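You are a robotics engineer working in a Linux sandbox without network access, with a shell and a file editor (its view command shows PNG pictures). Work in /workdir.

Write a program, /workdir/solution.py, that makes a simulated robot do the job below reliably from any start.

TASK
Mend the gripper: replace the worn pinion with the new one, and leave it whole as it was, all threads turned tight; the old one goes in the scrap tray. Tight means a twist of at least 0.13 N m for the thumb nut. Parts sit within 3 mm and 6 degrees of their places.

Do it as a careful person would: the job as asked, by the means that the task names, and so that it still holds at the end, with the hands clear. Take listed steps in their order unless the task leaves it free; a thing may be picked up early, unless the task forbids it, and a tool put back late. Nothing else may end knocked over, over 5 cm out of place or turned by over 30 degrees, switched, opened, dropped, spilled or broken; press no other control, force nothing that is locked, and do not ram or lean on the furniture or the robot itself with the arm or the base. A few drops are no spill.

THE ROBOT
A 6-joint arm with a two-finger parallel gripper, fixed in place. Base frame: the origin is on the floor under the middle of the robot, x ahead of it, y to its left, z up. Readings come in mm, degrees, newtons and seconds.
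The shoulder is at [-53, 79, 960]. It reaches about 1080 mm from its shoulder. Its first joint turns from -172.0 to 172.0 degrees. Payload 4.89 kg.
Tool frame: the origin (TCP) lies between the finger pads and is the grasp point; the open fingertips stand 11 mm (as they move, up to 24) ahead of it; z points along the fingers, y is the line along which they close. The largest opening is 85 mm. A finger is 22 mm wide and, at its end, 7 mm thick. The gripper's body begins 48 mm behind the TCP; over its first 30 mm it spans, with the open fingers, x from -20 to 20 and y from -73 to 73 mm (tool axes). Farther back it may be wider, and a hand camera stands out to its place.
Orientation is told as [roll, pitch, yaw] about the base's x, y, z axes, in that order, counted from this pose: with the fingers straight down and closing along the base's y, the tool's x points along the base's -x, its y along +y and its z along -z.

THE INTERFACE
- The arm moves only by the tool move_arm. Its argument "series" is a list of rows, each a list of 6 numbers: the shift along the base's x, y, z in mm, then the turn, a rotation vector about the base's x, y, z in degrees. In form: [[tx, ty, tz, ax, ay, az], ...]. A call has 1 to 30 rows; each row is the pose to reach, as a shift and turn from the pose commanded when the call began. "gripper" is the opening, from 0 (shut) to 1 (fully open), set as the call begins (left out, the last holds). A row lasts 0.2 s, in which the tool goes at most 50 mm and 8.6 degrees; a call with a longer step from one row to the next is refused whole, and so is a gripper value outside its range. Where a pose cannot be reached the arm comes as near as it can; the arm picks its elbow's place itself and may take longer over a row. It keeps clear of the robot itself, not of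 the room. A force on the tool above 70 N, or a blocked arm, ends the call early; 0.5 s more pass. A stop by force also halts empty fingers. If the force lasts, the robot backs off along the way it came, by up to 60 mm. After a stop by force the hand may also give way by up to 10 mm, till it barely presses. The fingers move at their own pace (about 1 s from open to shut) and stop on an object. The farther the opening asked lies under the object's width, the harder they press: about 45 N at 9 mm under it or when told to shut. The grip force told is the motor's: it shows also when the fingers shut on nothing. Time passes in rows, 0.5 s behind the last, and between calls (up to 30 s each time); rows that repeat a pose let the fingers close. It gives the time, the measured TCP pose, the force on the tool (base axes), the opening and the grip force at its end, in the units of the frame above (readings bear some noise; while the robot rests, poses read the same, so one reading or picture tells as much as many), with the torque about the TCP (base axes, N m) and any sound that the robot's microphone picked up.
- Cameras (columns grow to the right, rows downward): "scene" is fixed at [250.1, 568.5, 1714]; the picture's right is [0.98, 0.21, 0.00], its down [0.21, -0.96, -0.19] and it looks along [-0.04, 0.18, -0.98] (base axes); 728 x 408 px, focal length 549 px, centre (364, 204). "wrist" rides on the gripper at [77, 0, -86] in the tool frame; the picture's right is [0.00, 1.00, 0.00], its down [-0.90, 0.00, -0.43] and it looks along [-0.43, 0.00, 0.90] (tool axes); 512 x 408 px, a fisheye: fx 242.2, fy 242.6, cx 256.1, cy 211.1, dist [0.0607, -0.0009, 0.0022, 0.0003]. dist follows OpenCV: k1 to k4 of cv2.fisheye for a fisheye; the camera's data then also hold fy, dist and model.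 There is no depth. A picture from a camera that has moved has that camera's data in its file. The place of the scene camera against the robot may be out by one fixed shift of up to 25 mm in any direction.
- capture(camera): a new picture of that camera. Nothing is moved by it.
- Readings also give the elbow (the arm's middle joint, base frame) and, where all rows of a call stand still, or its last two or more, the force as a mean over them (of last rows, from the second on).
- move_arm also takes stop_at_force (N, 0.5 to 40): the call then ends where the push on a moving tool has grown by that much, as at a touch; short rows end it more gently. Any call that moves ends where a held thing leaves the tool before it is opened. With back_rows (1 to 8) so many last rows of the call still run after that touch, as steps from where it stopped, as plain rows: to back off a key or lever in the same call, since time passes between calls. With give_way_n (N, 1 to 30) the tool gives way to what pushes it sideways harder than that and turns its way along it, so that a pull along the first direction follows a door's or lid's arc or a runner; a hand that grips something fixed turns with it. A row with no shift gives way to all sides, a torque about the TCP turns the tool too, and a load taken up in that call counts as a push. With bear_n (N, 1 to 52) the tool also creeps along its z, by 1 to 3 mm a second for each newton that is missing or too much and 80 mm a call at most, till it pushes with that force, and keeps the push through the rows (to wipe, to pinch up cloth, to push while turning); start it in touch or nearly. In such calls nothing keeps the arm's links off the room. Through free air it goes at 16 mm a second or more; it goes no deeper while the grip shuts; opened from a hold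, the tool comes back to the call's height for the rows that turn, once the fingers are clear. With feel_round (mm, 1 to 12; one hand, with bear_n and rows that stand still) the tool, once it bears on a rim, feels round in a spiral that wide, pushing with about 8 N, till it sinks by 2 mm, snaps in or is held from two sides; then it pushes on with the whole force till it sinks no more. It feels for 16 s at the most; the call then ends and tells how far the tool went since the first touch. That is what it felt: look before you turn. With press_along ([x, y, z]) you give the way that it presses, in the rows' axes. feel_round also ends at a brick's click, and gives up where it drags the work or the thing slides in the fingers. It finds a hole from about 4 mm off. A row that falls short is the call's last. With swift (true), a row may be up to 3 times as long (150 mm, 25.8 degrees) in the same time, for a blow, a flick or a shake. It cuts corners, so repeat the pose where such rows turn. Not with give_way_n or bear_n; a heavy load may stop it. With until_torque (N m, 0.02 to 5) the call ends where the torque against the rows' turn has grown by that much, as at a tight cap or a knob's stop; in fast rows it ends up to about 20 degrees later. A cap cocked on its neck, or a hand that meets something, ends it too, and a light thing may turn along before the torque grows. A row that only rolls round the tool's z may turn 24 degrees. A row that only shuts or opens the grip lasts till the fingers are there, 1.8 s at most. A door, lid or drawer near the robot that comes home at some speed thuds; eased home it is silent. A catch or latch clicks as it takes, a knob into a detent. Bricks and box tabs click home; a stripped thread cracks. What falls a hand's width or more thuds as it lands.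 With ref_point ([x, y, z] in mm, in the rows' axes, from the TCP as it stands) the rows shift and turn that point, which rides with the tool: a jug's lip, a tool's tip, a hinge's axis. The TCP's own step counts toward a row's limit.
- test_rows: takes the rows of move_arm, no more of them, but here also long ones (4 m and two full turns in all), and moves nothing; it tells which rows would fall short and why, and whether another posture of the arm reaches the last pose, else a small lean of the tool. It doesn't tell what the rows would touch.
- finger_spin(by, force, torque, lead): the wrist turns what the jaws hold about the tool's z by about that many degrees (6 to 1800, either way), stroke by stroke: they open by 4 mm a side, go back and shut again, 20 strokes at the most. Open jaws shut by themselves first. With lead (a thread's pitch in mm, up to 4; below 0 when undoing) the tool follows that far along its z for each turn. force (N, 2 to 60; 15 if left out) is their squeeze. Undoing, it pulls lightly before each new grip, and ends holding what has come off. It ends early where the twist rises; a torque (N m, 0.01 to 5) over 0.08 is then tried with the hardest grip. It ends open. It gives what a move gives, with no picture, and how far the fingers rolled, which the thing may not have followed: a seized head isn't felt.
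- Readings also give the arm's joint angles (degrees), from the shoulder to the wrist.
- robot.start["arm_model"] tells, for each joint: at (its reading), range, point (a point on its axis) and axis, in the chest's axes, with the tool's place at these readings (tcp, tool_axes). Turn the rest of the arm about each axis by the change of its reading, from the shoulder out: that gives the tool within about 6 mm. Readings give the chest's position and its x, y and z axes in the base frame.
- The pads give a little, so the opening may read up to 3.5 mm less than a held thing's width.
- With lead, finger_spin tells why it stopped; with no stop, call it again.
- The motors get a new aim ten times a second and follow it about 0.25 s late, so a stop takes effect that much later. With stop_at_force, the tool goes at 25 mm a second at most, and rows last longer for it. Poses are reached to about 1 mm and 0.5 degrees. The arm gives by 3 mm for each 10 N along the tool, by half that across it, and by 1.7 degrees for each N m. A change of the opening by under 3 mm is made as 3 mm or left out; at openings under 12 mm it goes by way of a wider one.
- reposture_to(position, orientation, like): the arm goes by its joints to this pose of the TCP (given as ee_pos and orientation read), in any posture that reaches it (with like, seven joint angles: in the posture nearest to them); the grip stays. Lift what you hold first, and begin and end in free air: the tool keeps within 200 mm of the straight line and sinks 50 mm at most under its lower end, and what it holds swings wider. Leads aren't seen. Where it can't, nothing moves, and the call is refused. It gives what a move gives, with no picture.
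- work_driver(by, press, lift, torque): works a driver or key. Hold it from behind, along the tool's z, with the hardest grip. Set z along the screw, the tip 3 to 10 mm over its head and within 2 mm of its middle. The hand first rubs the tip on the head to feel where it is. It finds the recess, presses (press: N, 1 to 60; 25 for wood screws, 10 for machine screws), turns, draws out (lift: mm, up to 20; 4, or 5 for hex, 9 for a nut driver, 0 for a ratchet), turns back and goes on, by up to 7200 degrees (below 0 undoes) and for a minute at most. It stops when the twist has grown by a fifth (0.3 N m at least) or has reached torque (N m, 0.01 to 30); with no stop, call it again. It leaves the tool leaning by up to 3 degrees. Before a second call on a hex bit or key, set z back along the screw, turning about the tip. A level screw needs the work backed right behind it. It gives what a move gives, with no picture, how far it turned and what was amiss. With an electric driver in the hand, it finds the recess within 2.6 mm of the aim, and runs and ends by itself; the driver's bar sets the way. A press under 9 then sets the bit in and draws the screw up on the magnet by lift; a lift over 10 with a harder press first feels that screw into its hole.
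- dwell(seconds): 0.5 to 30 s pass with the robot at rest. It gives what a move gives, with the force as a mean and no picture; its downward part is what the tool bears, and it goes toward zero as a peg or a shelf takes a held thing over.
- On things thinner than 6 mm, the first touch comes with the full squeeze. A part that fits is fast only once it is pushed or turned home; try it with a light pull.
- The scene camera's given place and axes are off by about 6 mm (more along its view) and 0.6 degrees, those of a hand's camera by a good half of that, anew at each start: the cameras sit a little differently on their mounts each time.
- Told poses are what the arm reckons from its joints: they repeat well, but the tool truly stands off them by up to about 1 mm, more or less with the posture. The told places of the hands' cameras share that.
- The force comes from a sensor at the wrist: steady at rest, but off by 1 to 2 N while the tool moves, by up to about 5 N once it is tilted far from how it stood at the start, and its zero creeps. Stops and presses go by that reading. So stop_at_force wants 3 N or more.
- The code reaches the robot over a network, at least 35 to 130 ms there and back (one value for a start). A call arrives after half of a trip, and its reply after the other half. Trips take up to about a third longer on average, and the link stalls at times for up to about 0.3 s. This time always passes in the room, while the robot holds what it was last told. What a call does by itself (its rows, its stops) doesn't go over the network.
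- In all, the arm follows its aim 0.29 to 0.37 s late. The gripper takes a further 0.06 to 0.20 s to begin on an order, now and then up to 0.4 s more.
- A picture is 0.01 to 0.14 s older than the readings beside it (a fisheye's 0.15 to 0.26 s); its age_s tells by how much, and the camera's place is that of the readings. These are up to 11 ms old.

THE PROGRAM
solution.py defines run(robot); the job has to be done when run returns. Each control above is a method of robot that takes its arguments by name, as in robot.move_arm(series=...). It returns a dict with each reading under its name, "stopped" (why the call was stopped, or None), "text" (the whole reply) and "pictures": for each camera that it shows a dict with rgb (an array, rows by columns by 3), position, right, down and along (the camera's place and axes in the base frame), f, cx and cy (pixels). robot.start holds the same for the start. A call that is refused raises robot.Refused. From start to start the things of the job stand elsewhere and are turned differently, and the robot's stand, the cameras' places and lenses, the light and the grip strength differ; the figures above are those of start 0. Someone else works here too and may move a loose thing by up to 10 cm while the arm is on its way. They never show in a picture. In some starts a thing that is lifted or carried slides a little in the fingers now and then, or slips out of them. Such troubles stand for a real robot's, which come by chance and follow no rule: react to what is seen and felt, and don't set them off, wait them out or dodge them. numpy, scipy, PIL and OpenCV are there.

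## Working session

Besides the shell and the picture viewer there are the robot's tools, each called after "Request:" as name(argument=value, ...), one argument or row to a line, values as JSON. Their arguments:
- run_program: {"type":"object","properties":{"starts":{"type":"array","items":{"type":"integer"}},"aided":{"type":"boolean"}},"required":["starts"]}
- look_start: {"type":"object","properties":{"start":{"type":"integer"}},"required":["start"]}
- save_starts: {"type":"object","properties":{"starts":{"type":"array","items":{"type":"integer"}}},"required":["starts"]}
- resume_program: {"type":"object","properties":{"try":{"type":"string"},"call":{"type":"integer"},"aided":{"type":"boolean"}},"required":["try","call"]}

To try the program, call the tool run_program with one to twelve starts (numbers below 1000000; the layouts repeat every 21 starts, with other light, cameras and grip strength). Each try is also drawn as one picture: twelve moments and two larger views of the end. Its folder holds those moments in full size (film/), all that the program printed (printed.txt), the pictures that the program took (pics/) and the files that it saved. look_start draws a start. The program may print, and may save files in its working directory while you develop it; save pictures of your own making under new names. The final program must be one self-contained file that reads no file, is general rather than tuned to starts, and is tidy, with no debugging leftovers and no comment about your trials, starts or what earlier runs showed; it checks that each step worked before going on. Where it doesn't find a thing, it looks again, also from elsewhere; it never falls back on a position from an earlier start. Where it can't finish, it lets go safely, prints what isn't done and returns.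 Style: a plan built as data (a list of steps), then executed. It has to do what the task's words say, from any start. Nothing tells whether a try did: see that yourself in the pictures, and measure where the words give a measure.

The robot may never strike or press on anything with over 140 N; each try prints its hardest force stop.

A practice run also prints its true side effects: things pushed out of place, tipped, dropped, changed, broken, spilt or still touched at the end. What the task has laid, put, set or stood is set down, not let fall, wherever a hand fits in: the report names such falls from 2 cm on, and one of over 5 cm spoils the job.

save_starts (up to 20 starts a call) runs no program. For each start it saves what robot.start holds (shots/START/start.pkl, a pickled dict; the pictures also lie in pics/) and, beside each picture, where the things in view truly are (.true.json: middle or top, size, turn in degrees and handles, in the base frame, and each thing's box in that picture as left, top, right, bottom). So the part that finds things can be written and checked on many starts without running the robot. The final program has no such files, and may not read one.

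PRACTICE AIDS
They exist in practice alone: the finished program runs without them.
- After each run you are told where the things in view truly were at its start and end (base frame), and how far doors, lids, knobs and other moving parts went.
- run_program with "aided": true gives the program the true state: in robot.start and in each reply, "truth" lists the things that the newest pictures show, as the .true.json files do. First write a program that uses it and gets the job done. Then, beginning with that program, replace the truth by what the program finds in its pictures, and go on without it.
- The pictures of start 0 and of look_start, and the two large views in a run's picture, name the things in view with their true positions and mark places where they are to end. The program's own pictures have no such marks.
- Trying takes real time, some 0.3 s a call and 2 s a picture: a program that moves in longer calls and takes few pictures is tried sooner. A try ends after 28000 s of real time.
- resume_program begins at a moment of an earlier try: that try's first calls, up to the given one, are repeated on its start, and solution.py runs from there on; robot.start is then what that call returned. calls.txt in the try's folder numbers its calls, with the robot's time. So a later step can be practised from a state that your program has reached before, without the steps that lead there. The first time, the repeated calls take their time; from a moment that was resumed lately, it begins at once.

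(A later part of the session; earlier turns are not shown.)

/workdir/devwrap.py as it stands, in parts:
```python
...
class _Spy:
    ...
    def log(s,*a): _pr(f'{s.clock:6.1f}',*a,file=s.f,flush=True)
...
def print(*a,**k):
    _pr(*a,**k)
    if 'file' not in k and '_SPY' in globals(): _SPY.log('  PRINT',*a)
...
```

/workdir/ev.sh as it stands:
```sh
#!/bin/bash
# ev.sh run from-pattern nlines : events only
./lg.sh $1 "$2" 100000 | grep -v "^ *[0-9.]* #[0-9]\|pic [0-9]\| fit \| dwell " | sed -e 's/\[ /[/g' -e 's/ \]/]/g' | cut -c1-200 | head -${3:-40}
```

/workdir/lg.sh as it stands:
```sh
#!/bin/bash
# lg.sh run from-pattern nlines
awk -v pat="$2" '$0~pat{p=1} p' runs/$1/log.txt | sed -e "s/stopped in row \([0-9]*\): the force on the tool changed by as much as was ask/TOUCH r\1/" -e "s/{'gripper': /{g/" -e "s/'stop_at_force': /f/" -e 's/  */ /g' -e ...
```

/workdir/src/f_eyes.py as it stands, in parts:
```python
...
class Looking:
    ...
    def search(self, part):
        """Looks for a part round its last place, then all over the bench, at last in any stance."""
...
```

Request:
run_program(
  starts=[42,43,44,45,46,47,48,49,50,51,52,53],
  aided=true,
)

```text
start 42: the program ran to its end; ended at 968 s after 522 calls; force stops 0; side effects: none; picture: runs/025_start42/film.png
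truly, at the start (base frame, mm): new pinion middle [141.0, 609.0, 751.0], turned 129.0 degrees; gear cover middle [210.0, 770.0, 835.0], turned 0.0 degrees; thumb nut middle [132.0, 770.0, 850.0], turned 0.0 degrees; gripper finger middle [171.0, 770.0, 876.0], turned 0.0 degrees; thumb nut middle [288.0, 770.0, 850.0], turned 0.0 degrees; gripper finger middle [249.0, 770.0, 876.0], turned -180.0 degrees; scrap tray top [353.0, 766.0, 744.0], turned 94.0 degrees
truly, at the end (base frame, mm): gear cover middle [210.0, 770.0, 835.0], turned 0.0 degrees; thumb nut middle [132.0, 770.0, 850.0], turned -173.0 degrees; gripper finger middle [172.0, 770.0, 876.0], turned 0.0 degrees; thumb nut middle [288.0, 770.0, 850.0], turned -140.0 degrees; gripper finger middle [250.0, 770.0, 876.0], turned -180.0 degrees; worn pinion middle [352.0, 767.0, 755.0], turned -180.0 degrees; scrap tray top [353.0, 766.0, 744.0], turned 94.0 degrees; scrap tray middle [353.0, 766.0, 752.0], turned 94.0 degrees; leaflet middle [96.0, 1033.0, 873.0], turned 16.0 degrees
screw_on left nut: the jaws shut to 0 mm, not to about 21 mm; trying again
The gripper is mended, and the worn pinion lies in the scrap tray.
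clock 968.1

start 43: the program ran to its end; ended at 903 s after 516 calls; force stops 0; side effects: none; picture: runs/025_start43/film.png
truly, at the start (base frame, mm): new pinion middle [25.0, 796.0, 751.0], turned 143.0 degrees; gear cover middle [210.0, 870.0, 835.0], turned 0.0 degrees; thumb nut middle [132.0, 870.0, 850.0], turned 0.0 degrees; gripper finger middle [171.0, 870.0, 876.0], turned 0.0 degrees; thumb nut middle [288.0, 870.0, 850.0], turned 0.0 degrees; gripper finger middle [249.0, 870.0, 876.0], turned -180.0 degrees; scrap tray top [460.0, 760.0, 744.0], turned 0.0 degrees
truly, at the end (base frame, mm): gear cover middle [210.0, 870.0, 835.0], turned 0.0 degrees; thumb nut middle [132.0, 870.0, 850.0], turned 23.0 degrees; gripper finger middle [172.0, 870.0, 876.0], turned 0.0 degrees; thumb nut middle [288.0, 870.0, 850.0], turned 86.0 degrees; gripper finger middle [249.0, 870.0, 876.0], turned 180.0 degrees; worn pinion middle [459.0, 760.0, 755.0], turned 0.0 degrees; scrap tray top [460.0, 760.0, 744.0], turned 0.0 degrees; leaflet middle [137.0, 1106.0, 873.0], turned -2.0 degrees; scrap tray middle [460.0, 760.0, 752.0], turned 0.0 degrees
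The gripper is mended, and the worn pinion lies in the scrap tray.
clock 902.8

start 44: the program ran to its end; ended at 939 s after 537 calls; force stops 0; side effects: none; picture: runs/025_start44/film.png
truly, at the start (base frame, mm): new pinion middle [246.0, 850.0, 751.0], turned 117.0 degrees; gear cover middle [310.0, 770.0, 835.0], turned 0.0 degrees; thumb nut middle [232.0, 770.0, 850.0], turned 0.0 degrees; gripper finger middle [271.0, 770.0, 876.0], turned 0.0 degrees; thumb nut middle [388.0, 770.0, 850.0], turned 0.0 degrees; gripper finger middle [349.0, 770.0, 876.0], turned -180.0 degrees; scrap tray top [560.0, 660.0, 744.0], turned 0.0 degrees
truly, at the end (base frame, mm): gear cover middle [310.0, 770.0, 835.0], turned 0.0 degrees; thumb nut middle [232.0, 770.0, 850.0], turned 45.0 degrees; gripper finger middle [271.0, 770.0, 876.0], turned 0.0 degrees; thumb nut middle [388.0, 770.0, 850.0], turned 89.0 degrees; gripper finger middle [348.0, 770.0, 876.0], turned 180.0 degrees; worn pinion middle [559.0, 660.0, 755.0], turned 0.0 degrees; scrap tray top [560.0, 660.0, 744.0], turned 0.0 degrees; leaflet middle [273.0, 1056.0, 873.0], turned 15.0 degrees; scrap tray middle [560.0, 660.0, 752.0], turned 0.0 degrees
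screw_on right nut: the jaws shut to 0 mm, not to about 21 mm; trying again
The gripper is mended, and the worn pinion lies in the scrap tray.
clock 939.1

start 45: the program ran to its end; ended at 890 s after 522 calls; force stops 0; side effects: none; picture: runs/025_start45/film.png
truly, at the start (base frame, mm): new pinion middle [70.0, 689.0, 751.0], turned -178.0 degrees; gear cover middle [210.0, 820.0, 835.0], turned 0.0 degrees; thumb nut middle [132.0, 820.0, 850.0], turned 0.0 degrees; gripper finger middle [171.0, 820.0, 876.0], turned 0.0 degrees; thumb nut middle [288.0, 820.0, 850.0], turned 0.0 degrees; gripper finger middle [249.0, 820.0, 876.0], turned -180.0 degrees; scrap tray top [372.0, 804.0, 744.0], turned -158.0 degrees
truly, at the end (base frame, mm): gear cover middle [210.0, 820.0, 835.0], turned 0.0 degrees; thumb nut middle [132.0, 820.0, 850.0], turned -113.0 degrees; gripper finger middle [172.0, 820.0, 876.0], turned 0.0 degrees; thumb nut middle [288.0, 820.0, 850.0], turned 26.0 degrees; gripper finger middle [249.0, 820.0, 876.0], turned -180.0 degrees; worn pinion middle [372.0, 804.0, 755.0], turned 14.0 degrees; scrap tray top [372.0, 804.0, 744.0], turned -158.0 degrees; leaflet middle [277.0, 1071.0, 873.0], turned -3.0 degrees; scrap tray middle [372.0, 804.0, 752.0], turned -158.0 degrees; tennis ball middle [562.0, 777.0, 777.0], turned 23.0 degrees; blue dish middle [562.0, 777.0, 751.0], turned 23.0 degrees
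click_on right finger: it has slid in the jaws; trying again
The gripper is mended, and the worn pinion lies in the scrap tray.
clock 890.1

start 46: the program ran to its end; ended at 889 s after 496 calls; force stops 0; side effects: none; picture: runs/025_start46/film.png
truly, at the start (base frame, mm): new pinion middle [459.0, 509.0, 751.0], turned -75.0 degrees; gear cover middle [728.0, 502.0, 835.0], turned -45.0 degrees; thumb nut middle [673.0, 557.0, 850.0], turned -45.0 degrees; gripper finger middle [701.0, 529.0, 876.0], turned -45.0 degrees; thumb nut middle [783.0, 447.0, 850.0], turned -45.0 degrees; gripper finger middle [756.0, 475.0, 876.0], turned 135.0 degrees; scrap tray top [827.0, 247.0, 744.0], turned -45.0 degrees
truly, at the end (base frame, mm): gear cover middle [729.0, 502.0, 835.0], turned -45.0 degrees; thumb nut middle [673.0, 557.0, 850.0], turned 7.0 degrees; gripper finger middle [701.0, 529.0, 876.0], turned -45.0 degrees; thumb nut middle [783.0, 447.0, 850.0], turned 0.0 degrees; gripper finger middle [756.0, 475.0, 876.0], turned 135.0 degrees; worn pinion middle [828.0, 247.0, 755.0], turned -45.0 degrees; scrap tray top [827.0, 247.0, 744.0], turned -45.0 degrees; leaflet middle [852.0, 686.0, 873.0], turned -43.0 degrees; scrap tray middle [827.0, 247.0, 752.0], turned -45.0 degrees; tennis ball middle [973.0, 292.0, 777.0], turned -13.0 degrees; blue dish middle [973.0, 292.0, 751.0], turned -13.0 degrees
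The gripper is mended, and the worn pinion lies in the scrap tray.
clock 888.6

start 47: the program ran to its end; ended at 907 s after 510 calls; force stops 0; side effects: none; picture: runs/025_start47/film.png
truly, at the start (base frame, mm): new pinion middle [94.0, 640.0, 751.0], turned 177.0 degrees; gear cover middle [210.0, 820.0, 835.0], turned 0.0 degrees; toothed slide middle [201.0, 815.0, 835.0], turned 0.0 degrees; toothed slide middle [219.0, 825.0, 835.0], turned -180.0 degrees; thumb nut middle [132.0, 820.0, 850.0], turned 0.0 degrees; gripper finger middle [171.0, 820.0, 876.0], turned 0.0 degrees; thumb nut middle [288.0, 820.0, 850.0], turned 0.0 degrees; gripper finger middle [249.0, 820.0, 876.0], turned -180.0 degrees; scrap tray top [351.0, 812.0, 744.0], turned -146.0 degrees
truly, at the end (base frame, mm): gear cover middle [210.0, 820.0, 835.0], turned 0.0 degrees; thumb nut middle [132.0, 820.0, 850.0], turned -117.0 degrees; gripper finger middle [172.0, 820.0, 876.0], turned 0.0 degrees; thumb nut middle [288.0, 820.0, 850.0], turned 66.0 degrees; gripper finger middle [249.0, 820.0, 876.0], turned -180.0 degrees; worn pinion middle [351.0, 812.0, 755.0], turned -179.0 degrees; scrap tray top [351.0, 812.0, 744.0], turned -146.0 degrees; scrap tray middle [351.0, 812.0, 752.0], turned -146.0 degrees; leaflet middle [228.0, 1115.0, 873.0], turned 6.0 degrees; tennis ball middle [586.0, 785.0, 777.0], turned -13.0 degrees; blue dish middle [586.0, 785.0, 751.0], turned -13.0 degrees
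The gripper is mended, and the worn pinion lies in the scrap tray.
clock 906.3

start 48: the program ran to its end; ended at 901 s after 513 calls; force stops 0; side effects: none; picture: runs/025_start48/film.png
truly, at the start (base frame, mm): new pinion middle [373.0, 631.0, 751.0], turned 158.0 degrees; gear cover middle [260.0, 720.0, 835.0], turned 0.0 degrees; thumb nut middle [182.0, 720.0, 850.0], turned 0.0 degrees; gripper finger middle [221.0, 720.0, 876.0], turned 0.0 degrees; thumb nut middle [338.0, 720.0, 850.0], turned 0.0 degrees; gripper finger middle [299.0, 720.0, 876.0], turned -180.0 degrees; scrap tray top [510.0, 610.0, 744.0], turned 0.0 degrees
truly, at the end (base frame, mm): gear cover middle [260.0, 720.0, 835.0], turned 0.0 degrees; thumb nut middle [182.0, 720.0, 850.0], turned 46.0 degrees; gripper finger middle [222.0, 720.0, 876.0], turned 0.0 degrees; thumb nut middle [338.0, 720.0, 850.0], turned 33.0 degrees; gripper finger middle [299.0, 720.0, 876.0], turned -180.0 degrees; worn pinion middle [509.0, 610.0, 755.0], turned -20.0 degrees; scrap tray top [510.0, 610.0, 744.0], turned 0.0 degrees; leaflet middle [167.0, 931.0, 873.0], turned 6.0 degrees; scrap tray middle [510.0, 610.0, 752.0], turned 0.0 degrees; tennis ball middle [639.0, 736.0, 777.0], turned -14.0 degrees
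put_in new pinion: the jaws shut to 0 mm, not to about 16 mm; trying again
The gripper is mended, and the worn pinion lies in the scrap tray.
clock 900.9

start 49: the program ran to its end; ended at 894 s after 502 calls; force stops 0; side effects: none; picture: runs/025_start49/film.png
truly, at the start (base frame, mm): new pinion middle [303.0, 797.0, 751.0], turned -110.0 degrees; gear cover middle [160.0, 770.0, 835.0], turned 0.0 degrees; toothed slide middle [169.0, 775.0, 835.0], turned -180.0 degrees; thumb nut middle [82.0, 770.0, 850.0], turned 0.0 degrees; gripper finger middle [121.0, 770.0, 876.0], turned 0.0 degrees; thumb nut middle [238.0, 770.0, 850.0], turned 0.0 degrees; gripper finger middle [199.0, 770.0, 876.0], turned -180.0 degrees; scrap tray top [297.0, 697.0, 744.0], turned 6.0 degrees; scrap tray middle [297.0, 697.0, 752.0], turned 6.0 degrees
truly, at the end (base frame, mm): gear cover middle [160.0, 770.0, 835.0], turned 0.0 degrees; thumb nut middle [82.0, 770.0, 850.0], turned 142.0 degrees; gripper finger middle [121.0, 770.0, 876.0], turned 0.0 degrees; thumb nut middle [238.0, 770.0, 850.0], turned 161.0 degrees; gripper finger middle [198.0, 770.0, 876.0], turned 180.0 degrees; worn pinion middle [297.0, 697.0, 755.0], turned 0.0 degrees; scrap tray top [297.0, 697.0, 744.0], turned 6.0 degrees; scrap tray middle [297.0, 697.0, 752.0], turned 6.0 degrees; leaflet middle [29.0, 1021.0, 873.0], turned -7.0 degrees; tennis ball middle [515.0, 801.0, 777.0], turned 11.0 degrees; blue dish middle [515.0, 801.0, 751.0], turned 11.0 degrees
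The gripper is mended, and the worn pinion lies in the scrap tray.
clock 894.1

start 50: the program ran to its end; ended at 911 s after 522 calls; force stops 0; side effects: none; picture: runs/025_start50/film.png
truly, at the start (base frame, mm): new pinion middle [253.0, 934.0, 751.0], turned 68.0 degrees; gear cover middle [210.0, 820.0, 835.0], turned 0.0 degrees; thumb nut middle [132.0, 820.0, 850.0], turned 0.0 degrees; gripper finger middle [171.0, 820.0, 876.0], turned 0.0 degrees; thumb nut middle [288.0, 820.0, 850.0], turned 0.0 degrees; gripper finger middle [249.0, 820.0, 876.0], turned -180.0 degrees; scrap tray top [460.0, 710.0, 744.0], turned 0.0 degrees
truly, at the end (base frame, mm): gear cover middle [210.0, 820.0, 835.0], turned 0.0 degrees; thumb nut middle [132.0, 820.0, 850.0], turned 53.0 degrees; gripper finger middle [172.0, 820.0, 876.0], turned 0.0 degrees; thumb nut middle [288.0, 820.0, 850.0], turned 98.0 degrees; gripper finger middle [247.0, 820.0, 876.0], turned -180.0 degrees; worn pinion middle [460.0, 710.0, 755.0], turned 0.0 degrees; scrap tray top [460.0, 710.0, 744.0], turned 0.0 degrees; leaflet middle [195.0, 1102.0, 873.0], turned 9.0 degrees; scrap tray middle [460.0, 710.0, 752.0], turned 0.0 degrees; tennis ball middle [520.0, 922.0, 777.0], turned 14.0 degrees; blue dish middle [520.0, 922.0, 751.0], turned 14.0 degrees
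The gripper is mended, and the worn pinion lies in the scrap tray.
clock 911.1

start 51: the program ran to its end; ended at 972 s after 553 calls; force stops 0; side effects: none; picture: runs/025_start51/film.png
truly, at the start (base frame, mm): new pinion middle [86.0, 651.0, 751.0], turned -63.0 degrees; gear cover middle [260.0, 720.0, 835.0], turned 0.0 degrees; thumb nut middle [182.0, 720.0, 850.0], turned 0.0 degrees; gripper finger middle [221.0, 720.0, 876.0], turned 0.0 degrees; thumb nut middle [338.0, 720.0, 850.0], turned 0.0 degrees; gripper finger middle [299.0, 720.0, 876.0], turned -180.0 degrees; scrap tray top [510.0, 610.0, 744.0], turned 0.0 degrees
truly, at the end (base frame, mm): gear cover middle [260.0, 720.0, 835.0], turned 0.0 degrees; thumb nut middle [182.0, 720.0, 850.0], turned 44.0 degrees; gripper finger middle [220.0, 720.0, 876.0], turned 0.0 degrees; thumb nut middle [338.0, 720.0, 850.0], turned 136.0 degrees; gripper finger middle [298.0, 720.0, 876.0], turned -180.0 degrees; worn pinion middle [510.0, 611.0, 755.0], turned 0.0 degrees; scrap tray top [510.0, 610.0, 744.0], turned 0.0 degrees; leaflet middle [212.0, 936.0, 873.0], turned -19.0 degrees; tennis ball middle [553.0, 782.0, 777.0], turned -18.0 degrees; scrap tray middle [510.0, 610.0, 752.0], turned 0.0 degrees; blue dish middle [553.0, 782.0, 751.0], turned -18.0 degrees
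click_on right finger: it slipped out of the jaws; trying again
The gripper is mended, and the worn pinion lies in the scrap tray.
clock 971.4

start 52: the program ran to its end; ended at 867 s after 506 calls; force stops 0; side effects: none; picture: runs/025_start52/film.png
truly, at the start (base frame, mm): new pinion middle [26.0, 791.0, 751.0], turned 50.0 degrees; gear cover middle [160.0, 770.0, 835.0], turned 0.0 degrees; toothed slide middle [169.0, 775.0, 835.0], turned -180.0 degrees; thumb nut middle [82.0, 770.0, 850.0], turned 0.0 degrees; gripper finger middle [121.0, 770.0, 876.0], turned 0.0 degrees; thumb nut middle [238.0, 770.0, 850.0], turned 0.0 degrees; gripper finger middle [199.0, 770.0, 876.0], turned -180.0 degrees; scrap tray top [334.0, 770.0, 744.0], turned -24.0 degrees
truly, at the end (base frame, mm): gear cover middle [160.0, 770.0, 835.0], turned 0.0 degrees; thumb nut middle [82.0, 770.0, 850.0], turned 52.0 degrees; gripper finger middle [121.0, 770.0, 876.0], turned 0.0 degrees; thumb nut middle [238.0, 770.0, 850.0], turned 25.0 degrees; gripper finger middle [198.0, 770.0, 876.0], turned 180.0 degrees; worn pinion middle [335.0, 771.0, 755.0], turned -30.0 degrees; scrap tray top [334.0, 770.0, 744.0], turned -25.0 degrees; leaflet middle [211.0, 1024.0, 873.0], turned 6.0 degrees; scrap tray middle [334.0, 770.0, 752.0], turned -25.0 degrees
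The gripper is mended, and the worn pinion lies in the scrap tray.
clock 866.5

start 53: the program ran to its end; ended at 857 s after 501 calls; force stops 0; side effects: none; picture: runs/025_start53/film.png
truly, at the start (base frame, mm): new pinion middle [210.0, 642.0, 751.0], turned 28.0 degrees; gear cover middle [110.0, 820.0, 835.0], turned 0.0 degrees; thumb nut middle [32.0, 820.0, 850.0], turned 0.0 degrees; gripper finger middle [71.0, 820.0, 876.0], turned 0.0 degrees; thumb nut middle [188.0, 820.0, 850.0], turned 0.0 degrees; gripper finger middle [149.0, 820.0, 876.0], turned -180.0 degrees; scrap tray top [262.0, 802.0, 744.0], turned 123.0 degrees
truly, at the end (base frame, mm): gear cover middle [110.0, 820.0, 835.0], turned 0.0 degrees; thumb nut middle [32.0, 820.0, 850.0], turned 15.0 degrees; gripper finger middle [72.0, 820.0, 876.0], turned 0.0 degrees; thumb nut middle [188.0, 820.0, 850.0], turned 46.0 degrees; gripper finger middle [149.0, 820.0, 876.0], turned -180.0 degrees; worn pinion middle [262.0, 803.0, 755.0], turned 30.0 degrees; scrap tray top [262.0, 802.0, 744.0], turned 123.0 degrees; leaflet middle [147.0, 1019.0, 873.0], turned 8.0 degrees; scrap tray middle [262.0, 802.0, 752.0], turned 123.0 degrees
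remove right finger: it has slid in the jaws; trying again
The gripper is mended, and the worn pinion lies in the scrap tray.
clock 856.4
```

```bash
cd /workdir; ./lg.sh 025_start50 "STEP..'click_on', 'left finger" 80 | cut -c1-170
```

```text
 819.6 == STEP ('click_on' 'left finger')
 822.9 #465 n11 {g35} [49.2 749.4 838.8] [0.2 0.0 -179.3] F [0.0 0.5 0.6] Mz 0.02 w 34.9 
 824.0 pic 057
 824.0 fit [-0.97 0.23 0. 0. 0. -0.11] agree 0.94
 824.0 > still_there True left finger loose [ 49.11 749.44 740.15 -0.1 0.12 0.23] err [-0.82 -0.5 0.14] dyaw 0.2 true [ 51. 750. 773.] y0.0 t0 est t0
 825.5 #468 n1 {} [49.2 749.4 839.1] [0.1 0.0 -179.3] F [-0.3 0.4 0.8] Mz 0.02 w 34.9 
 825.5 hold lean 0 cost 0 w 22 at [-160. -70. -42.]
 826.4 #469 n1 {g35} [49.4 749.5 829.0] [0.1 0.0 -179.3] F [0.0 0.2 0.8] Mz 0.01 w 34.9 
 830.1 #470 n15 {f7} [49.5 749.7 769.1] [0.1 0.0 -179.3] F [-0.3 0.4 0.8] Mz 0.02 w 34.9 
 831.7 #471 n1 {g0} [49.6 749.7 769.2] [0.1 0.0 -179.3] F [-0.45 0.25 0.76] Mz 0.01 w 21.9 
 832.8 pic 058
 832.8 fit [ 0.28 0.15 0.07 -0. 0.01 0. ] agree 0.83
 834.4 #474 n4 {} [49.5 749.6 786.9] [0.1 0.0 -179.3] F [-0.4 -0.1 -0.2] Mz -0.01 w 21.9 
 834.4 > seize left finger held [ 0.77 0.15 -28.98 0. -0.11 -180. ] err [-1.2 -0.53 -0.08] dyaw -0.3 true [ 51. 750. 791.] y1.0 t0 est t0
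 837.1 #475 n9 {} [171.1 820.5 908.1] [0.2 0.0 -179.3] F [-0.4 0.2 0.0] Mz 0.01 w 21.9 
 838.2 pic 059
 838.2 fit [ 0.03 0. 0.12 0. -0.15 0. ] agree 0.84
 838.2 > inspect left finger held [ 0.8 0.15 -28.86 0. -0.26 -180. ] err [-0.75 0.37 0.03] dyaw 0.2 true [172. 820. 912.] y0.0 t0 est t0
 839.7 #478 n1 {} [170.8 820.7 888.3] [0.2 0.0 -179.8] F [-0.6 0.5 0.1] Mz 0.02 w 21.9 
 843.8 #479 n17 {f5} [170.8 820.5 873.6] [0.2 0.0 -179.8] F [-0.1 0.1 1.4] Mz 0.02 w 21.9 TOUCH r17
 843.8 > insert 1.5647797263186476 left finger held [ 0.8 0.15 -28.86 0. -0.26 -180. ] err [-0.85 0.37 -0.27] dyaw 0.2 true [172. 820. 878.] y0.0 t0 est t0
 846.8 #480 n11 {f20} [170.6 820.5 872.5] [0.1 0.0 -179.9] F [0.4 0.3 1.3] Mz 0.01 w 21.9 heard: snap | TOUCH r11
 849.1 #482 n2 {} [170.5 820.4 872.8] [0.2 0.0 -179.8] F [0.1 -0.2 -3.4] Mz 0.01 w 21.9 
 850.2 dwell [170.5 820.5 872.8] [0.1 0.0 -179.9] [0.2 -0.9 -4.1] [0.0 0.09 0.01]
 851.1 #484 n1 {} [170.6 820.6 872.8] [0.2 0.0 -179.9] F [0.1 0.0 -0.5] Mz 0.01 w 21.9 
 852.2 #485 n1 {g35} [170.6 820.6 872.8] [0.2 0.0 -179.9] F [0.15 0.22 0.38] Mz 0.01 w 35.2 
 852.2 > let_go left finger mounted [169.8 820.35 843.94 -0.2 0.26 0.1 ] err [-1.05 0.47 0.93] dyaw 0.1 true [172. 820. 876.] y0.0 t0 est t0
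 853.4 #486 n2 {} [170.6 820.5 942.0] [0.1 0.0 -179.9] F [0.2 0.2 0.4] Mz -0.02 w 35.2 
 853.4 == STEP ('click_on' 'right finger')
 859.8 #487 n28 {g35} [29.2 840.3 839.3] [-0.2 0.2 0.8] F [-0.3 0.6 0.7] Mz 0.01 w 35.2 
 860.9 pic 060
 860.9 fit [-0.53 -0.17 0. -0. 0. -0.13] agree 0.99
 860.9 > still_there True right finger loose [ 30.09 840.28 740.04 -0.1 -0.08 -179.59] err [0.04 0.33 0.03] dyaw 0.4 true [ 29. 840. 773.] y-180.0 t0 est t0
 862.2 #490 n1 {} [30.1 840.5 838.2] [-0.1 0.2 0.8] F [0.3 0.4 0.7] Mz 0.01 w 35.2 
 862.2 hold lean 0 cost 0 w 22 at [-181. 20. -42.]
 863.1 #491 n1 {g35} [29.7 840.5 829.3] [-0.1 0.2 0.9] F [0.3 0.2 0.8] Mz 0.02 w 35.2 
 866.9 #492 n15 {f7} [29.7 840.2 768.6] [-0.1 0.2 0.9] F [-0.1 0.4 1.1] Mz 0.02 w 35.2 
 868.4 #493 n1 {g0} [29.7 840.3 768.8] [-0.1 0.2 0.9] F [-0.04 0.21 1.18] Mz 0.02 w 21.9 
 869.5 pic 061
 869.5 fit [ 0.66 -0.02 0.08 -0. -0.11 0. ] agree 0.84
 871.2 #496 n4 {} [29.4 840.4 786.2] [-0.2 0.2 0.9] F [-0.4 0.2 -0.3] Mz 0.0 w 21.9 
 871.2 > seize right finger held [ 1.15 -0.02 -28.68 -0. -0.39 -180. ] err [ 0.34 0.4 -0.49] dyaw -0.1 true [ 29. 840. 791.] y-179.0 t0 est t0
 874.6 #497 n13 {} [249.1 819.5 907.8] [-0.1 0.4 0.4] F [0.1 0.4 0.1] Mz 0.01 w 21.9 
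 875.7 pic 062
 875.7 fit [-0.18 0.02 0.02 0. 0.11 0. ] agree 0.85
 875.7 > inspect right finger held [ 0.97 0. -28.66 -0. -0.28 -180. ] err [ 0.73 -0.49 0.13] dyaw 0.4 true [248. 820. 912.] y-180.0 t0 est t0
 877.4 #500 n1 {} [248.7 819.5 887.4] [-0.1 0.4 0.4] F [0.2 0.4 -0.1] Mz 0.03 w 21.9 
 881.5 #501 n17 {f5} [249.0 819.9 873.4] [-0.1 0.4 0.4] F [0.1 0.3 1.2] Mz 0.01 w 21.9 TOUCH r17
 881.5 > insert 1.5644684700152993 right finger held [ 0.97 0. -28.66 -0. -0.28 -180. ] err [ 0.83 -0.09 -0.27] dyaw 0.4 true [248. 820. 878.] y-180.0 t0 est t0
 884.4 #502 n11 {f20} [249.2 820.2 872.0] [-0.1 0.3 0.4] F [0.5 0.7 1.1] Mz 0.01 w 21.9 heard: snap | TOUCH r11
 886.6 #504 n2 {} [248.2 820.1 872.4] [-0.2 0.4 0.4] F [-0.5 -0.1 -3.4] Mz 0.0 w 21.9 
 887.7 dwell [248.2 820.1 872.4] [-0.2 0.4 0.4] [-0.4 -0.4 -4.5] [-0.02 0.05 0.0]
 888.6 #506 n1 {} [248.4 820.3 872.4] [-0.1 0.4 0.4] F [0.2 0.1 -0.9] Mz 0.0 w 21.9 
 890.0 #507 n1 {g35} [248.4 820.2 872.2] [-0.1 0.4 0.4] F [0.14 0.13 0.15] Mz 0.0 w 35.2 
 890.0 > let_go right finger mounted [ 249.17 820.26 843.73 -0.1 0.12 -179.6 ] err [1.23 0.31 0.73] dyaw 0.4 true [247. 820. 876.] y-180.0 t0 est t0
 891.1 #508 n2 {} [248.2 820.3 941.7] [-0.1 0.4 0.4] F [0.5 -0.2 -0.1] Mz -0.01 w 35.2 
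 891.1 == STEP ('scrap' 'worn pinion')
 894.5 #509 n10 {g76} [514.9 710.2 910.4] [-0.1 0.4 0.4] F [0.2 0.0 0.5] Mz 0.01 w 76.0 
 895.6 pic 063
 895.6 fit [-0.03 -0.8 0. 0. 0. 0.07] agree 0.76
 895.6 > still_there True tray loose [459.96 710.38 740.17 0. 0. 0.33] err [-0.04 0.38 0.67] dyaw 0.3 true [460. 710. 752.] y0.0 t0 est t0
 897.2 #512 n3 {g76} [514.4 710.3 913.6] [-0.1 0.4 0.4] F [0.3 0.3 0.3] Mz 0.01 w 76.0 
 898.3 pic 064
 898.3 fit [ 0.04 -0.14 0. 0. 0. 0. ] agree 0.95
 898.3 > still_there True worn pinion loose [459.65 709.89 743.93 0. -0.01 0.54] err [-0.35 -0.11 0.43] dyaw 0.5 true [460. 710. 755.] y0.0 t0 est t0
 898.3 == STEP ('check',)
 899.7 #515 n2 {} [514.1 710.3 956.1] [0.0 0.3 0.4] F [0.3 0.2 0.5] Mz 0.01 w 76.0 
 905.1 #516 n22 {g85} [138.7 852.2 956.8] [0.0 0.5 149.7] F [0.5 0.2 0.5] Mz 0.0 w 84.8 
 906.2 pic 065
 907.3 #519 n1 {} [138.6 852.3 986.0] [0.0 0.5 149.7] F [0.5 0.0 0.4] Mz 0.0 w 84.8 
 910.0 #520 n10 {g85} [210.8 842.3 986.3] [0.1 0.4 89.9] F [0.5 0.1 0.7] Mz 0.0 w 84.8 
 911.1 pic 066
 911.1 fit [1.04 0.38 0.16 0. 0. 0. ] agree 0.86
 911.1 fit [-1.21 0.08 -0.33 0. 0. 0. ] agree 0.93
 911.1 fit [-0.1 -0.05 -0.54 0. 0. 0. ] agree 0.90
 911.1 fit [ 0.37 0.17 -0.91 0. 0. 0. ] agree 0.93
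 911.1 fit [0.41 0.09 0.17 0. 0. 0. ] agree 0.99
 911.1 PRINT The gripper is mended and the worn pinion lies in the scrap tray.
 911.1 PRINT clock 911.1
```

View /workdir/runs/025_start50/film.png

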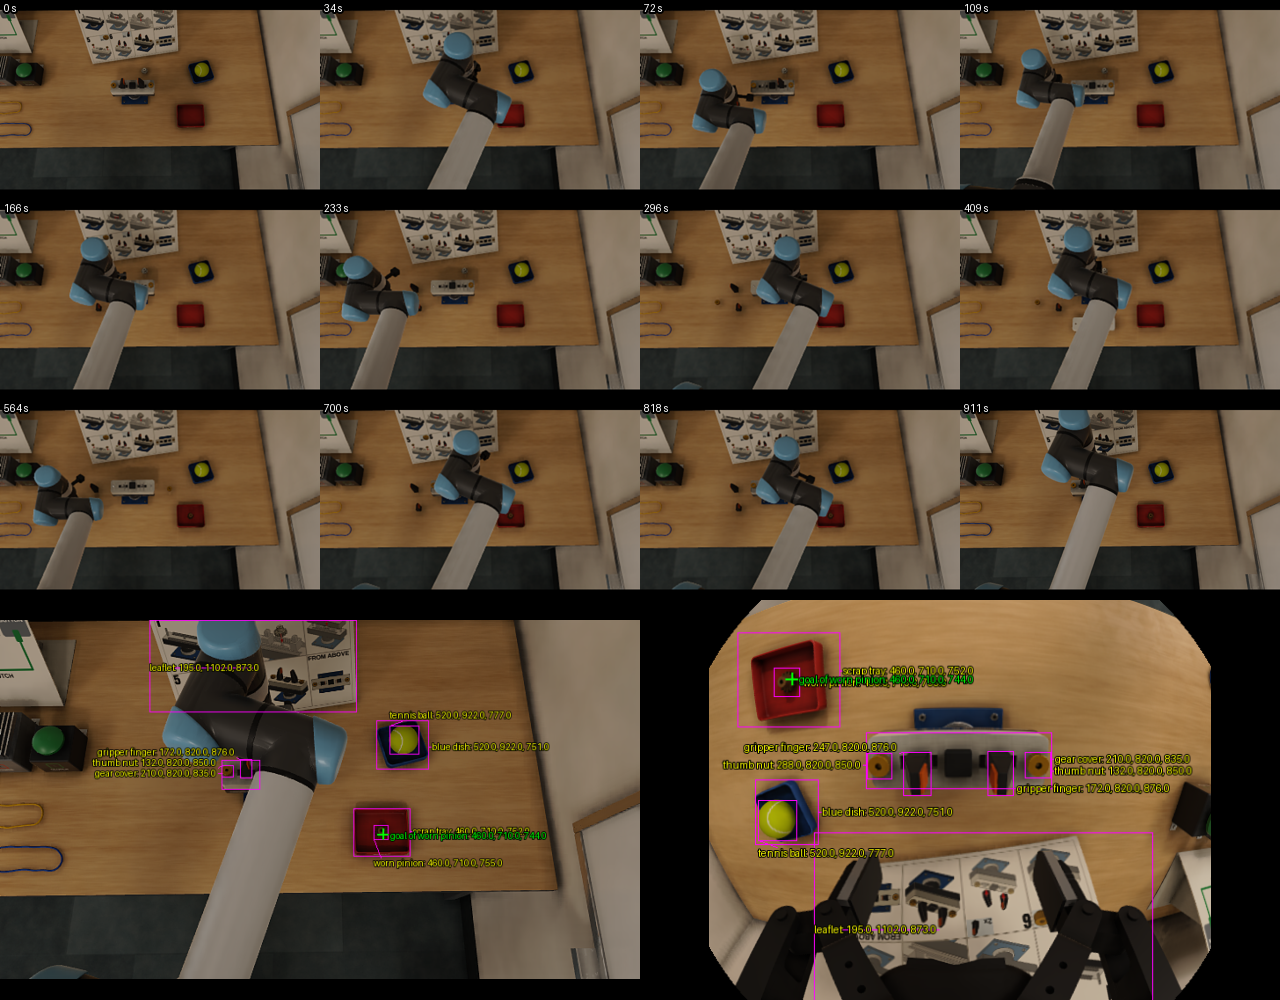

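```bash
cd /workdir && for r in runs/025_start* runs/024_start{25,30,31,33,36,37,39}; do echo -n "$(basename $r) "; awk '/STEP \(.check/{p=1} p&&/ fit /' $r/log.txt | sed -e 's/.*fit *\[//' -e 's/\] agree//' | awk '{printf "(%.1f %.1f %.1f a%.2f) ",$1,$2,$3,$7}'; echo; done; for r in runs/025_start*; do echo -n "$(basename $r) "; grep -B4 "> tighten" $r/log.txt | grep -o "Mz [-0-9.]*\|tighten [A-Za-z]*" | tr '\n' ' '; echo; done; grep -h "crack" runs/02[45]*/log.txt | head
```

```text
025_start42 (0.6 0.1 -0.2 a0.72) (0.8 -0.4 -0.4 a0.82) (-0.8 0.2 -1.8 a0.83) (0.5 0.4 -1.2 a0.83) (0.1 -0.5 0.4 a0.95) 
025_start43 (0.6 0.6 -0.0 a0.90) (-0.2 0.6 -1.1 a0.91) (-0.6 -0.1 -1.1 a0.91) (0.4 0.0 -1.0 a0.94) (-0.2 -0.3 -0.3 a0.99) 
025_start44 (-0.3 0.4 0.4 a0.92) (-1.2 0.4 0.2 a0.92) (-0.5 0.2 -0.4 a0.94) (-0.2 0.5 -0.4 a0.93) (0.0 0.6 0.3 a0.99) 
025_start45 (0.9 0.5 0.0 a0.87) (-0.6 0.3 -0.5 a0.77) (-0.6 0.0 -0.8 a0.87) (-0.1 -0.0 -0.7 a0.85) (-0.6 0.3 0.3 a0.94) 
025_start46 (0.8 -0.4 0.2 a0.83) (0.2 0.4 -0.6 a0.86) (-0.4 0.5 -0.9 a0.89) (0.6 0.1 -1.3 a0.91) (0.3 -0.2 0.1 a0.97) 
025_start47 (0.6 0.3 -0.7 a0.79) (0.1 0.2 -1.0 a0.91) (-0.8 0.1 -1.9 a0.89) (0.6 0.3 -1.3 a0.90) (0.2 0.3 -0.2 a0.96) 
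025_start48 (0.8 0.1 0.4 a0.71) (-0.3 -0.6 -0.4 a0.87) (-0.2 -0.0 -0.7 a0.84) (-0.2 -0.2 0.2 a0.81) (0.4 -0.8 0.8 a0.93) 
025_start49 (-0.5 -0.2 0.5 a0.79) (-1.1 -0.1 0.3 a0.91) (-0.2 0.0 0.1 a0.92) (0.0 0.2 -0.2 a0.88) (0.4 -0.5 0.3 a0.98) 
025_start50 (1.0 0.4 0.2 a0.86) (-1.2 0.1 -0.3 a0.93) (-0.1 -0.1 -0.5 a0.90) (0.4 0.2 -0.9 a0.93) (0.4 0.1 0.2 a0.99) 
025_start51 (-1.1 -0.0 -0.2 a0.81) (-1.2 0.4 -0.6 a0.89) (-0.3 0.2 -1.3 a0.83) (0.0 0.1 -0.8 a0.89) (-0.1 0.2 0.5 a0.95) 
025_start52 (-0.0 -0.2 0.5 a0.80) (-0.8 0.0 -0.1 a0.87) (-0.1 0.1 -0.4 a0.86) (-0.0 -0.1 -0.5 a0.95) (0.3 -0.5 0.1 a0.98) 
025_start53 (0.7 0.4 -0.5 a0.72) (-0.2 0.3 -1.0 a0.78) (-0.2 0.3 -1.1 a0.79) (-0.2 0.0 -0.5 a0.82) (0.5 -0.3 0.5 a0.95) 
024_start25 (0.5 -0.9 0.0 a0.90) (0.0 -0.0 -0.3 a0.89) (-0.4 0.1 -0.9 a0.86) (-0.0 -0.4 -0.8 a0.95) (0.2 -0.2 0.0 a0.97) 
024_start30 (1.2 0.2 0.3 a0.91) (-0.4 -0.4 -0.3 a0.92) (-0.4 -0.2 -0.9 a0.87) (-0.1 0.1 -0.4 a0.95) (0.5 -0.2 0.2 a0.96) 
024_start31 (-0.2 0.3 -0.8 a0.75) (-0.6 0.4 -0.6 a0.81) (-0.4 0.2 -0.9 a0.85) (-0.1 0.3 -0.5 a0.91) (0.0 0.2 0.9 a0.92) 
024_start33 (0.2 0.1 0.5 a0.82) (-0.9 -0.0 -0.8 a0.78) (-0.5 0.2 -0.7 a0.83) (-0.3 0.1 -0.6 a0.81) (0.0 0.3 0.5 a0.95) 
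024_start36 (0.3 0.2 0.6 a0.89) (-0.6 0.0 0.0 a0.85) (-0.6 -0.1 -0.7 a0.89) (-0.2 0.1 -0.1 a0.93) (-0.5 0.4 0.5 a0.95) 
024_start37 (0.8 0.1 -0.1 a0.88) (-0.1 0.1 0.2 a0.86) (-0.3 -0.1 -0.8 a0.87) (0.3 0.0 -1.0 a0.85) (0.6 -0.7 0.4 a0.98) 
024_start39 (0.5 0.3 -0.1 a0.86) (-0.8 0.0 -0.2 a0.79) (-0.2 0.3 -0.8 a0.91) (0.2 0.2 -0.5 a0.81) (-0.5 0.5 0.5 a0.96) 
025_start42 Mz 0.29 Mz 0.31 Mz 0.42 Mz 0.03 tighten True Mz 0.24 Mz 0.3 Mz 0.35 Mz 0.01 tighten True 
025_start43 Mz 0.3 Mz 0.39 Mz 0.46 Mz 0.01 tighten True Mz 0.28 Mz 0.41 Mz 0.41 Mz 0.0 tighten True 
025_start44 Mz 0.28 Mz 0.32 Mz 0.32 Mz 0.0 tighten True Mz 0.27 Mz 0.35 Mz 0.4 Mz -0.01 tighten True 
025_start45 Mz 0.23 Mz 0.32 Mz 0.32 Mz -0.02 tighten True Mz 0.23 Mz 0.3 Mz 0.33 Mz -0.01 tighten True 
025_start46 Mz 0.28 Mz 0.32 Mz 0.41 Mz 0.01 tighten True Mz 0.21 Mz 0.3 Mz 0.34 Mz 0.0 tighten True 
025_start47 Mz 0.06 Mz 0.31 Mz 0.42 Mz 0.03 tighten True Mz 0.31 Mz 0.41 Mz 0.46 Mz 0.04 tighten True 
025_start48 Mz 0.09 Mz 0.33 Mz 0.32 Mz -0.01 tighten True Mz 0.26 Mz 0.34 Mz 0.42 Mz 0.02 tighten True 
025_start49 Mz 0.3 Mz 0.38 Mz 0.38 Mz 0.01 tighten True Mz 0.33 Mz 0.4 Mz 0.49 Mz 0.04 tighten True 
025_start50 Mz 0.23 Mz 0.3 Mz 0.31 Mz 0.0 tighten True Mz -0.05 Mz 0.2 Mz 0.42 Mz 0.01 tighten True 
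025_start51 Mz 0.24 Mz 0.3 Mz 0.35 Mz -0.03 tighten True Mz 0.17 Mz 0.35 Mz 0.37 Mz -0.04 tighten True 
025_start52 Mz 0.28 Mz 0.26 Mz 0.37 Mz -0.02 tighten True Mz 0.24 Mz 0.32 Mz 0.33 Mz -0.05 tighten True 
025_start53 Mz 0.22 Mz 0.3 Mz 0.33 Mz -0.02 tighten True Mz 0.28 Mz 0.36 Mz 0.43 Mz 0.02 tighten True 
```

```bash
cd /workdir && grep -h "touch_top" runs/02[45]*/log.txt | awk '{print $5,$6, $4}' | sort | awk '{k=$1" "$2; a[k]=a[k]" "sprintf("%.1f",$3)} END{for(k in a)print k,a[k]}'; grep -h "> insert" runs/025*/log.txt | awk '{k=$5" "$6; a[k]=a[k]" "sprintf("%.1f",$4)} END{for(k in a)print k,a[k]}'; grep -c feel_round runs/025*/log.txt | tr '\n' ' '; ./ev.sh 025_start42 "STEP..'screw_on', 'left nut" 16; ./ev.sh 025_start45 "STEP..'click_on', 'right" 16;  ./ev.sh 025_start53 "STEP..'remove', 'right" 16
```

```text
new pinion  -0.0 -0.1 -0.1 -0.1 -0.1 -0.1 -0.1 -0.1 -0.1 -0.1 -0.2 -0.2 -0.2 0.0 0.0 0.0 0.1 0.1 0.2 0.2
cover mounted  -0.1 -0.1 -0.1 -0.1 -0.1 -0.1 -0.1 -0.1 -0.2 -0.2 -0.2 -0.3 -0.3 -0.4 -1.4 -2.2 -2.3 -2.8 -5.0 0.0 0.0 0.0 0.1 0.1 0.1 0.2 0.2 0.9 1.3 1.6 1.8 2.7 2.7 2.9 3.0 3.2 4.0 4.2 5.0 5.1 5.3 5.4 5.5 6.9
new pinion  -0.3 -0.1 -0.3 0.2 -0.0 0.0 0.3 -0.4 0.1 0.1 -0.1 -0.1
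left finger  1.7 1.3 1.9 2.0 1.8 1.9 2.1 1.2 1.6 2.0 1.5 1.8
left nut  5.8 5.1 6.7 6.5 6.6 6.6 6.4 6.3 6.1 6.2 6.0 6.0
cover held  0.3 -1.2 0.2 -0.0 -1.7 -0.1 0.4 -0.1 -0.0 0.1 0.0 0.2
right nut  5.8 6.3 6.1 6.3 5.9 5.6 5.7 5.9 6.0 6.4 6.3 6.3
right finger  1.4 1.7 2.2 1.3 1.9 2.1 1.6 1.3 1.6 2.0 1.5 1.8
runs/025_start42/log.txt:1 runs/025_start43/log.txt:1 runs/025_start44/log.txt:0 runs/025_start45/log.txt:1 runs/025_start46/log.txt:1 runs/025_start47/log.txt:0 runs/025_start48/log.txt:1 runs/025_start49/log.txt:1 runs/025_start50/log.txt:0 runs/025_start51/log.txt:0 runs/025_start52/log.txt:1 runs/025_start53/log.txt:0  571.1 == STEP ('screw_on' 'left nut')
 581.8 > still_there True left nut loose [-49.95 729.27 740.51 0.1 -0.07 -125.4] err [0.04 0.26 1.01] dyaw -0.4 true [-50. 729. 747.] y77.0 t0 est t0
 583.2 hold lean 0 cost 0 w 21 at [-260. -40. -67.]
 588.3 !! seize left nut Setback('the jaws shut to 0 mm not to about 21 mm')
 588.3 !! start_thread left nut Setback('the jaws shut to 0 mm not to about 21 mm')
 588.3 PRINT screw_on left nut: the jaws shut to 0 mm not to about 21 mm; trying again
 594.9 > still_there False left nut lost [-49.95 729.27 740.51 0.1 -0.07 -125.4] err [-51.96 0.26 1.01] dyaw -0.4 true [2. 729. 747.] y79.0 t0 est t0
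 594.9 > spot True left nut loose [2.22 729.03 740.02 0. 0. 0.] err [0.22 0.03 0.52] dyaw 0.0 true [2. 729. 747.] y79.0 t0 est t0
 600.6 > still_there True left nut loose [1.91 729.09 740.02 0. 0. 0.] err [-0.09 0.09 0.52] dyaw 0.0 true [2. 729. 747.] y79.0 t0 est t0
 602.2 hold lean 0 cost 0 w 21 at [-208. -41. -67.]
 610.1 > seize left nut held [-0.88 0.17 -26.21 0. -0.2 -105.] err [-0.01 0.72 0.39] dyaw 0.2 true [2. 728. 762.] y83.0 t0 est t0
 616.8 > inspect left nut held [-0.8 0.15 -25.97 0. -0.39 -105.] err [-0.69 -0.67 -0.07] dyaw 0.1 true [133. 771. 884.] y-147.0 t0 est t0
 621.0 > insert 5.763844392147348 left nut held [-0.8 0.15 -25.97 0. -0.39 -105.] err [-0.3 -0.3 0.23] dyaw 0.1 true [132. 770. 856.] y-147.0 t0 est t0
 637.9 > let_go left nut mounted [132.02 769.64 847.83 -0.09 0.09 170.5] err [0.03 -0.35 0.33] dyaw -0.5 true [132. 770. 855.] y-107.0 t0 est t0
 637.9 > start_thread left nut mounted [132.07 770. 842.97 0. 0. 0.08] err [0.07 0. -4.53] dyaw 0.1 true [132. 770. 855.] y-107.0 t0 est t0
 735.3 > tighten True left nut mounted [132.07 770. 842.97 0. 0. 0.08] err [0.07 0. 0.47] dyaw 0.1 true [132. 770. 850.] y-173.0 t0 est t0
 801.8 == STEP ('click_on' 'right finger')
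 809.6 > still_there True right finger loose [390.85 660.31 739.7 0.1 -0.1 179.92] err [0.8 0.25 -0.3] dyaw -0.1 true [389. 660. 773.] y180.0 t0 est t0
 811.0 hold lean 0 cost 0 w 22 at [180. -160. -42.]
 819.5 > seize right finger held [0.57 -0.04 -28.67 0. -0.11 -180.] err [0.8 -0.06 11.53] dyaw -0.1 true [389. 660. 780.] y180.0 t0 est t0
 823.6 > inspect right finger held [0.76 -0.29 -40.81 -0.28 -0.66 -180.] err [1.08 -0.1 -0.63] dyaw -0.1 true [248. 820. 900.] y180.0 t0 est t1
 823.6 !! insert right finger Setback('it has slid in the jaws')
 823.6 PRINT click_on right finger: it has slid in the jaws; trying again
 830.5 > inspect right finger held [0.81 -0.3 -40.87 -0.28 -0.73 -180.] err [0.62 -0.52 -0.18] dyaw -0.1 true [390. 660. 807.] y180.0 t0 est t0
 836.4 > let_go right finger loose [391.25 659.75 739.52 -0.08 -0.23 179.9] err [1.12 -0.2 -0.48] dyaw -0.1 true [389. 660. 773.] y180.0 t0 est t0
 838.5 > still_there True right finger loose [391.06 659.84 739.52 -0.08 -0.23 -179.71] err [0.93 -0.12 -0.48] dyaw 0.3 true [389. 660. 773.] y180.0 t0 est t0
 841.2 > still_there True right finger loose [391.18 659.57 739.52 -0.08 -0.23 -179.75] err [1.05 -0.39 -0.48] dyaw 0.2 true [389. 660. 773.] y180.0 t0 est t0
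 842.9 hold lean 0 cost 0 w 22 at [180. -160. -42.]
 852.2 > seize right finger held [0.2 -0.27 -29.3 -0. 0.04 -180.] err [1.11 -0.47 -0.1] dyaw -0.6 true [389. 660. 790.] y-179.0 t0 est t0
 856.2 > inspect right finger held [0.12 -0.28 -29.14 -0. -0.01 -180.] err [1.3 -0.27 -0.34] dyaw -0.1 true [248. 820. 912.] y-180.0 t0 est t0
 861.7 > insert 1.2906283362627846 right finger held [0.12 -0.28 -29.14 -0. -0.01 -180.] err [1.6 0.13 -0.94] dyaw -0.1 true [248. 820. 878.] y-180.0 t0 est t0
 870.1 > let_go right finger mounted [251.27 820.22 843.36 -0.2 -0.31 179.9] err [1.09 0.33 0.36] dyaw -0.1 true [249. 820. 876.] y-180.0 t0 est t0
 79.6 == STEP ('remove' 'right finger')
 88.3 hold lean 0.0 cost 0 w 22 at [39. 0. 61.]
 98.2 > seize right finger held [-0.51 -0.04 -29.16 0. 0.69 -180.] err [0.97 -0.14 13.75] dyaw 0.2 true [148. 820. 880.] y-180.0 t1 est t0
 102.1 > inspect right finger held [0.23 -0.22 -43.18 -0.44 -1.01 180.] err [0.46 -0.11 -0.22] dyaw 0.3 true [310. 660. 793.] y-180.0 t1 est t2
 102.1 PRINT remove right finger: it has slid in the jaws; trying again
 107.1 > inspect right finger held [0.24 -0.23 -43.04 -0.44 -1.14 180.] err [0.94 -0.4 0.25] dyaw 0.3 true [309. 660. 807.] y-180.0 t1 est t1
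 112.9 > let_go right finger loose [311.04 659.29 739.96 -0.54 -0.35 -179.7] err [0.84 0.6 -0.05] dyaw 0.3 true [309. 659. 773.] y-180.0 t0 est t1
 115.1 > still_there True right finger loose [310.53 658.92 739.96 -0.54 -0.35 -179.09] err [0.33 0.21 -0.05] dyaw 0.9 true [309. 659. 773.] y-180.0 t0 est t1
 115.1 == STEP ('unscrew' 'left nut')
 127.9 > in_seat True left nut mounted [32.22 819.85 842.87 0. 0. 0.03] err [0.22 -0.15 0.37] dyaw 0.0 true [32. 820. 850.] y0.0 t0 est t0
 224.1 > inspect left nut held [0.58 0.03 -26.45 0. -0.08 0.] err [-0.06 -0.42 0.45] dyaw 0.4 true [-89. 720. 781.] y41.0 t0 est t0
 229.9 > let_go left nut loose [-89.04 719.57 740.35 -0.07 -0.19 -117.6] err [-0.06 -0.42 0.85] dyaw 0.4 true [-89. 720. 747.] y41.0 t0 est t0
 232.1 > still_there True left nut loose [-88.83 719.42 740.35 -0.07 -0.19 -117.6] err [0.15 -0.57 0.85] dyaw 0.4 true [-89. 720. 747.] y41.0 t0 est t0
 232.1 == STEP ('unscrew' 'right nut')
 242.1 > in_seat True right nut mounted [188.33 819.94 842.87 0. 0. 0.03] err [0.33 -0.06 0.37] dyaw 0.0 true [188. 820. 850.] y0.0 t0 est t0
 339.9 > inspect right nut held [0.37 -0. -26.25 0. -0.11 0.] err [-0.42 -0.62 0.25] dyaw -0.3 true [191. 705. 781.] y74.0 t0 est t0
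```

```bash
cd /workdir && python3 - <<'EOF'
import re,glob
for f in sorted(glob.glob('runs/025*/log.txt')):
    L=open(f).read().split('\n')
    for i,l in enumerate(L):
        if '> tighten' in l:
            j=i-1; seq=[]
            while "'gripper': 0" not in L[j]:
                m=re.search(r'#\d+ n1 \{\} \[.*?\] \[.*?, .*?, (.*?)\].*Mz (\S+)',L[j])
                if m: seq.append((float(m[1]),float(m[2])))
                j-=1
            k=j
            while 'until_torque' not in L[k]: k-=1
            ys=re.findall(r'true .*? y(\S+)',l)
            print(f[9:16],l.split()[3],' '.join(f'{b:.2f}' for a,b in seq[::-1]),'| turned',round((seq[-1][0]-seq[0][0])%360))
EOF
```

```text
start42 True 0.07 0.23 0.29 0.31 0.42 | turned 19
start42 True 0.11 0.13 0.19 0.24 0.30 0.35 | turned 19
start43 True 0.17 0.16 0.27 0.28 0.23 0.14 0.10 0.04 -0.01 -0.04 0.23 0.30 0.39 0.46 | turned 51
start43 True 0.09 0.19 0.22 0.28 0.41 0.41 | turned 23
start44 True 0.08 0.11 0.17 0.21 0.28 0.32 0.32 | turned 28
start44 True 0.20 0.27 0.35 0.40 | turned 12
start45 True 0.20 0.23 0.32 0.32 | turned 12
start45 True 0.15 0.13 0.11 0.04 0.00 -0.05 0.20 0.23 0.30 0.33 | turned 36
start46 True 0.02 0.17 0.21 0.28 0.32 0.41 | turned 23
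start46 True -0.05 0.19 0.21 0.30 0.34 | turned 19
start47 True 0.19 0.14 0.26 0.30 0.34 0.28 0.21 0.20 0.16 0.10 -0.01 -0.07 0.06 0.31 0.42 | turned 56
start47 True 0.21 0.16 0.13 0.07 0.05 -0.02 0.10 0.25 0.26 0.31 0.41 0.46 | turned 43
start48 True 0.16 0.11 0.02 0.09 0.33 0.32 | turned 20
start48 True 0.06 0.15 0.20 0.26 0.34 0.42 | turned 23
start49 True 0.11 0.18 0.23 0.30 0.38 0.38 | turned 24
start49 True 0.27 0.24 0.19 0.15 0.10 0.04 0.09 0.29 0.33 0.40 0.49 | turned 40
start50 True 0.09 0.18 0.23 0.30 0.31 | turned 20
start50 True 0.17 0.21 0.29 0.35 0.30 0.28 0.28 0.20 0.17 0.12 0.09 0.03 -0.05 0.20 0.42 | turned 55
start51 True 0.05 0.16 0.22 0.24 0.30 0.35 | turned 24
start51 True 0.06 0.13 0.17 0.23 0.22 0.20 0.17 0.12 0.06 0.03 -0.02 -0.05 0.17 0.35 0.37 | turned 55
start52 True 0.05 0.09 0.18 0.28 0.26 0.37 | turned 23
start52 True 0.13 0.13 0.04 0.01 -0.07 -0.09 0.16 0.20 0.24 0.32 0.33 | turned 40
start53 True 0.09 0.16 0.22 0.30 0.33 | turned 20
start53 True 0.12 0.20 0.25 0.28 0.36 0.43 | turned 23
```

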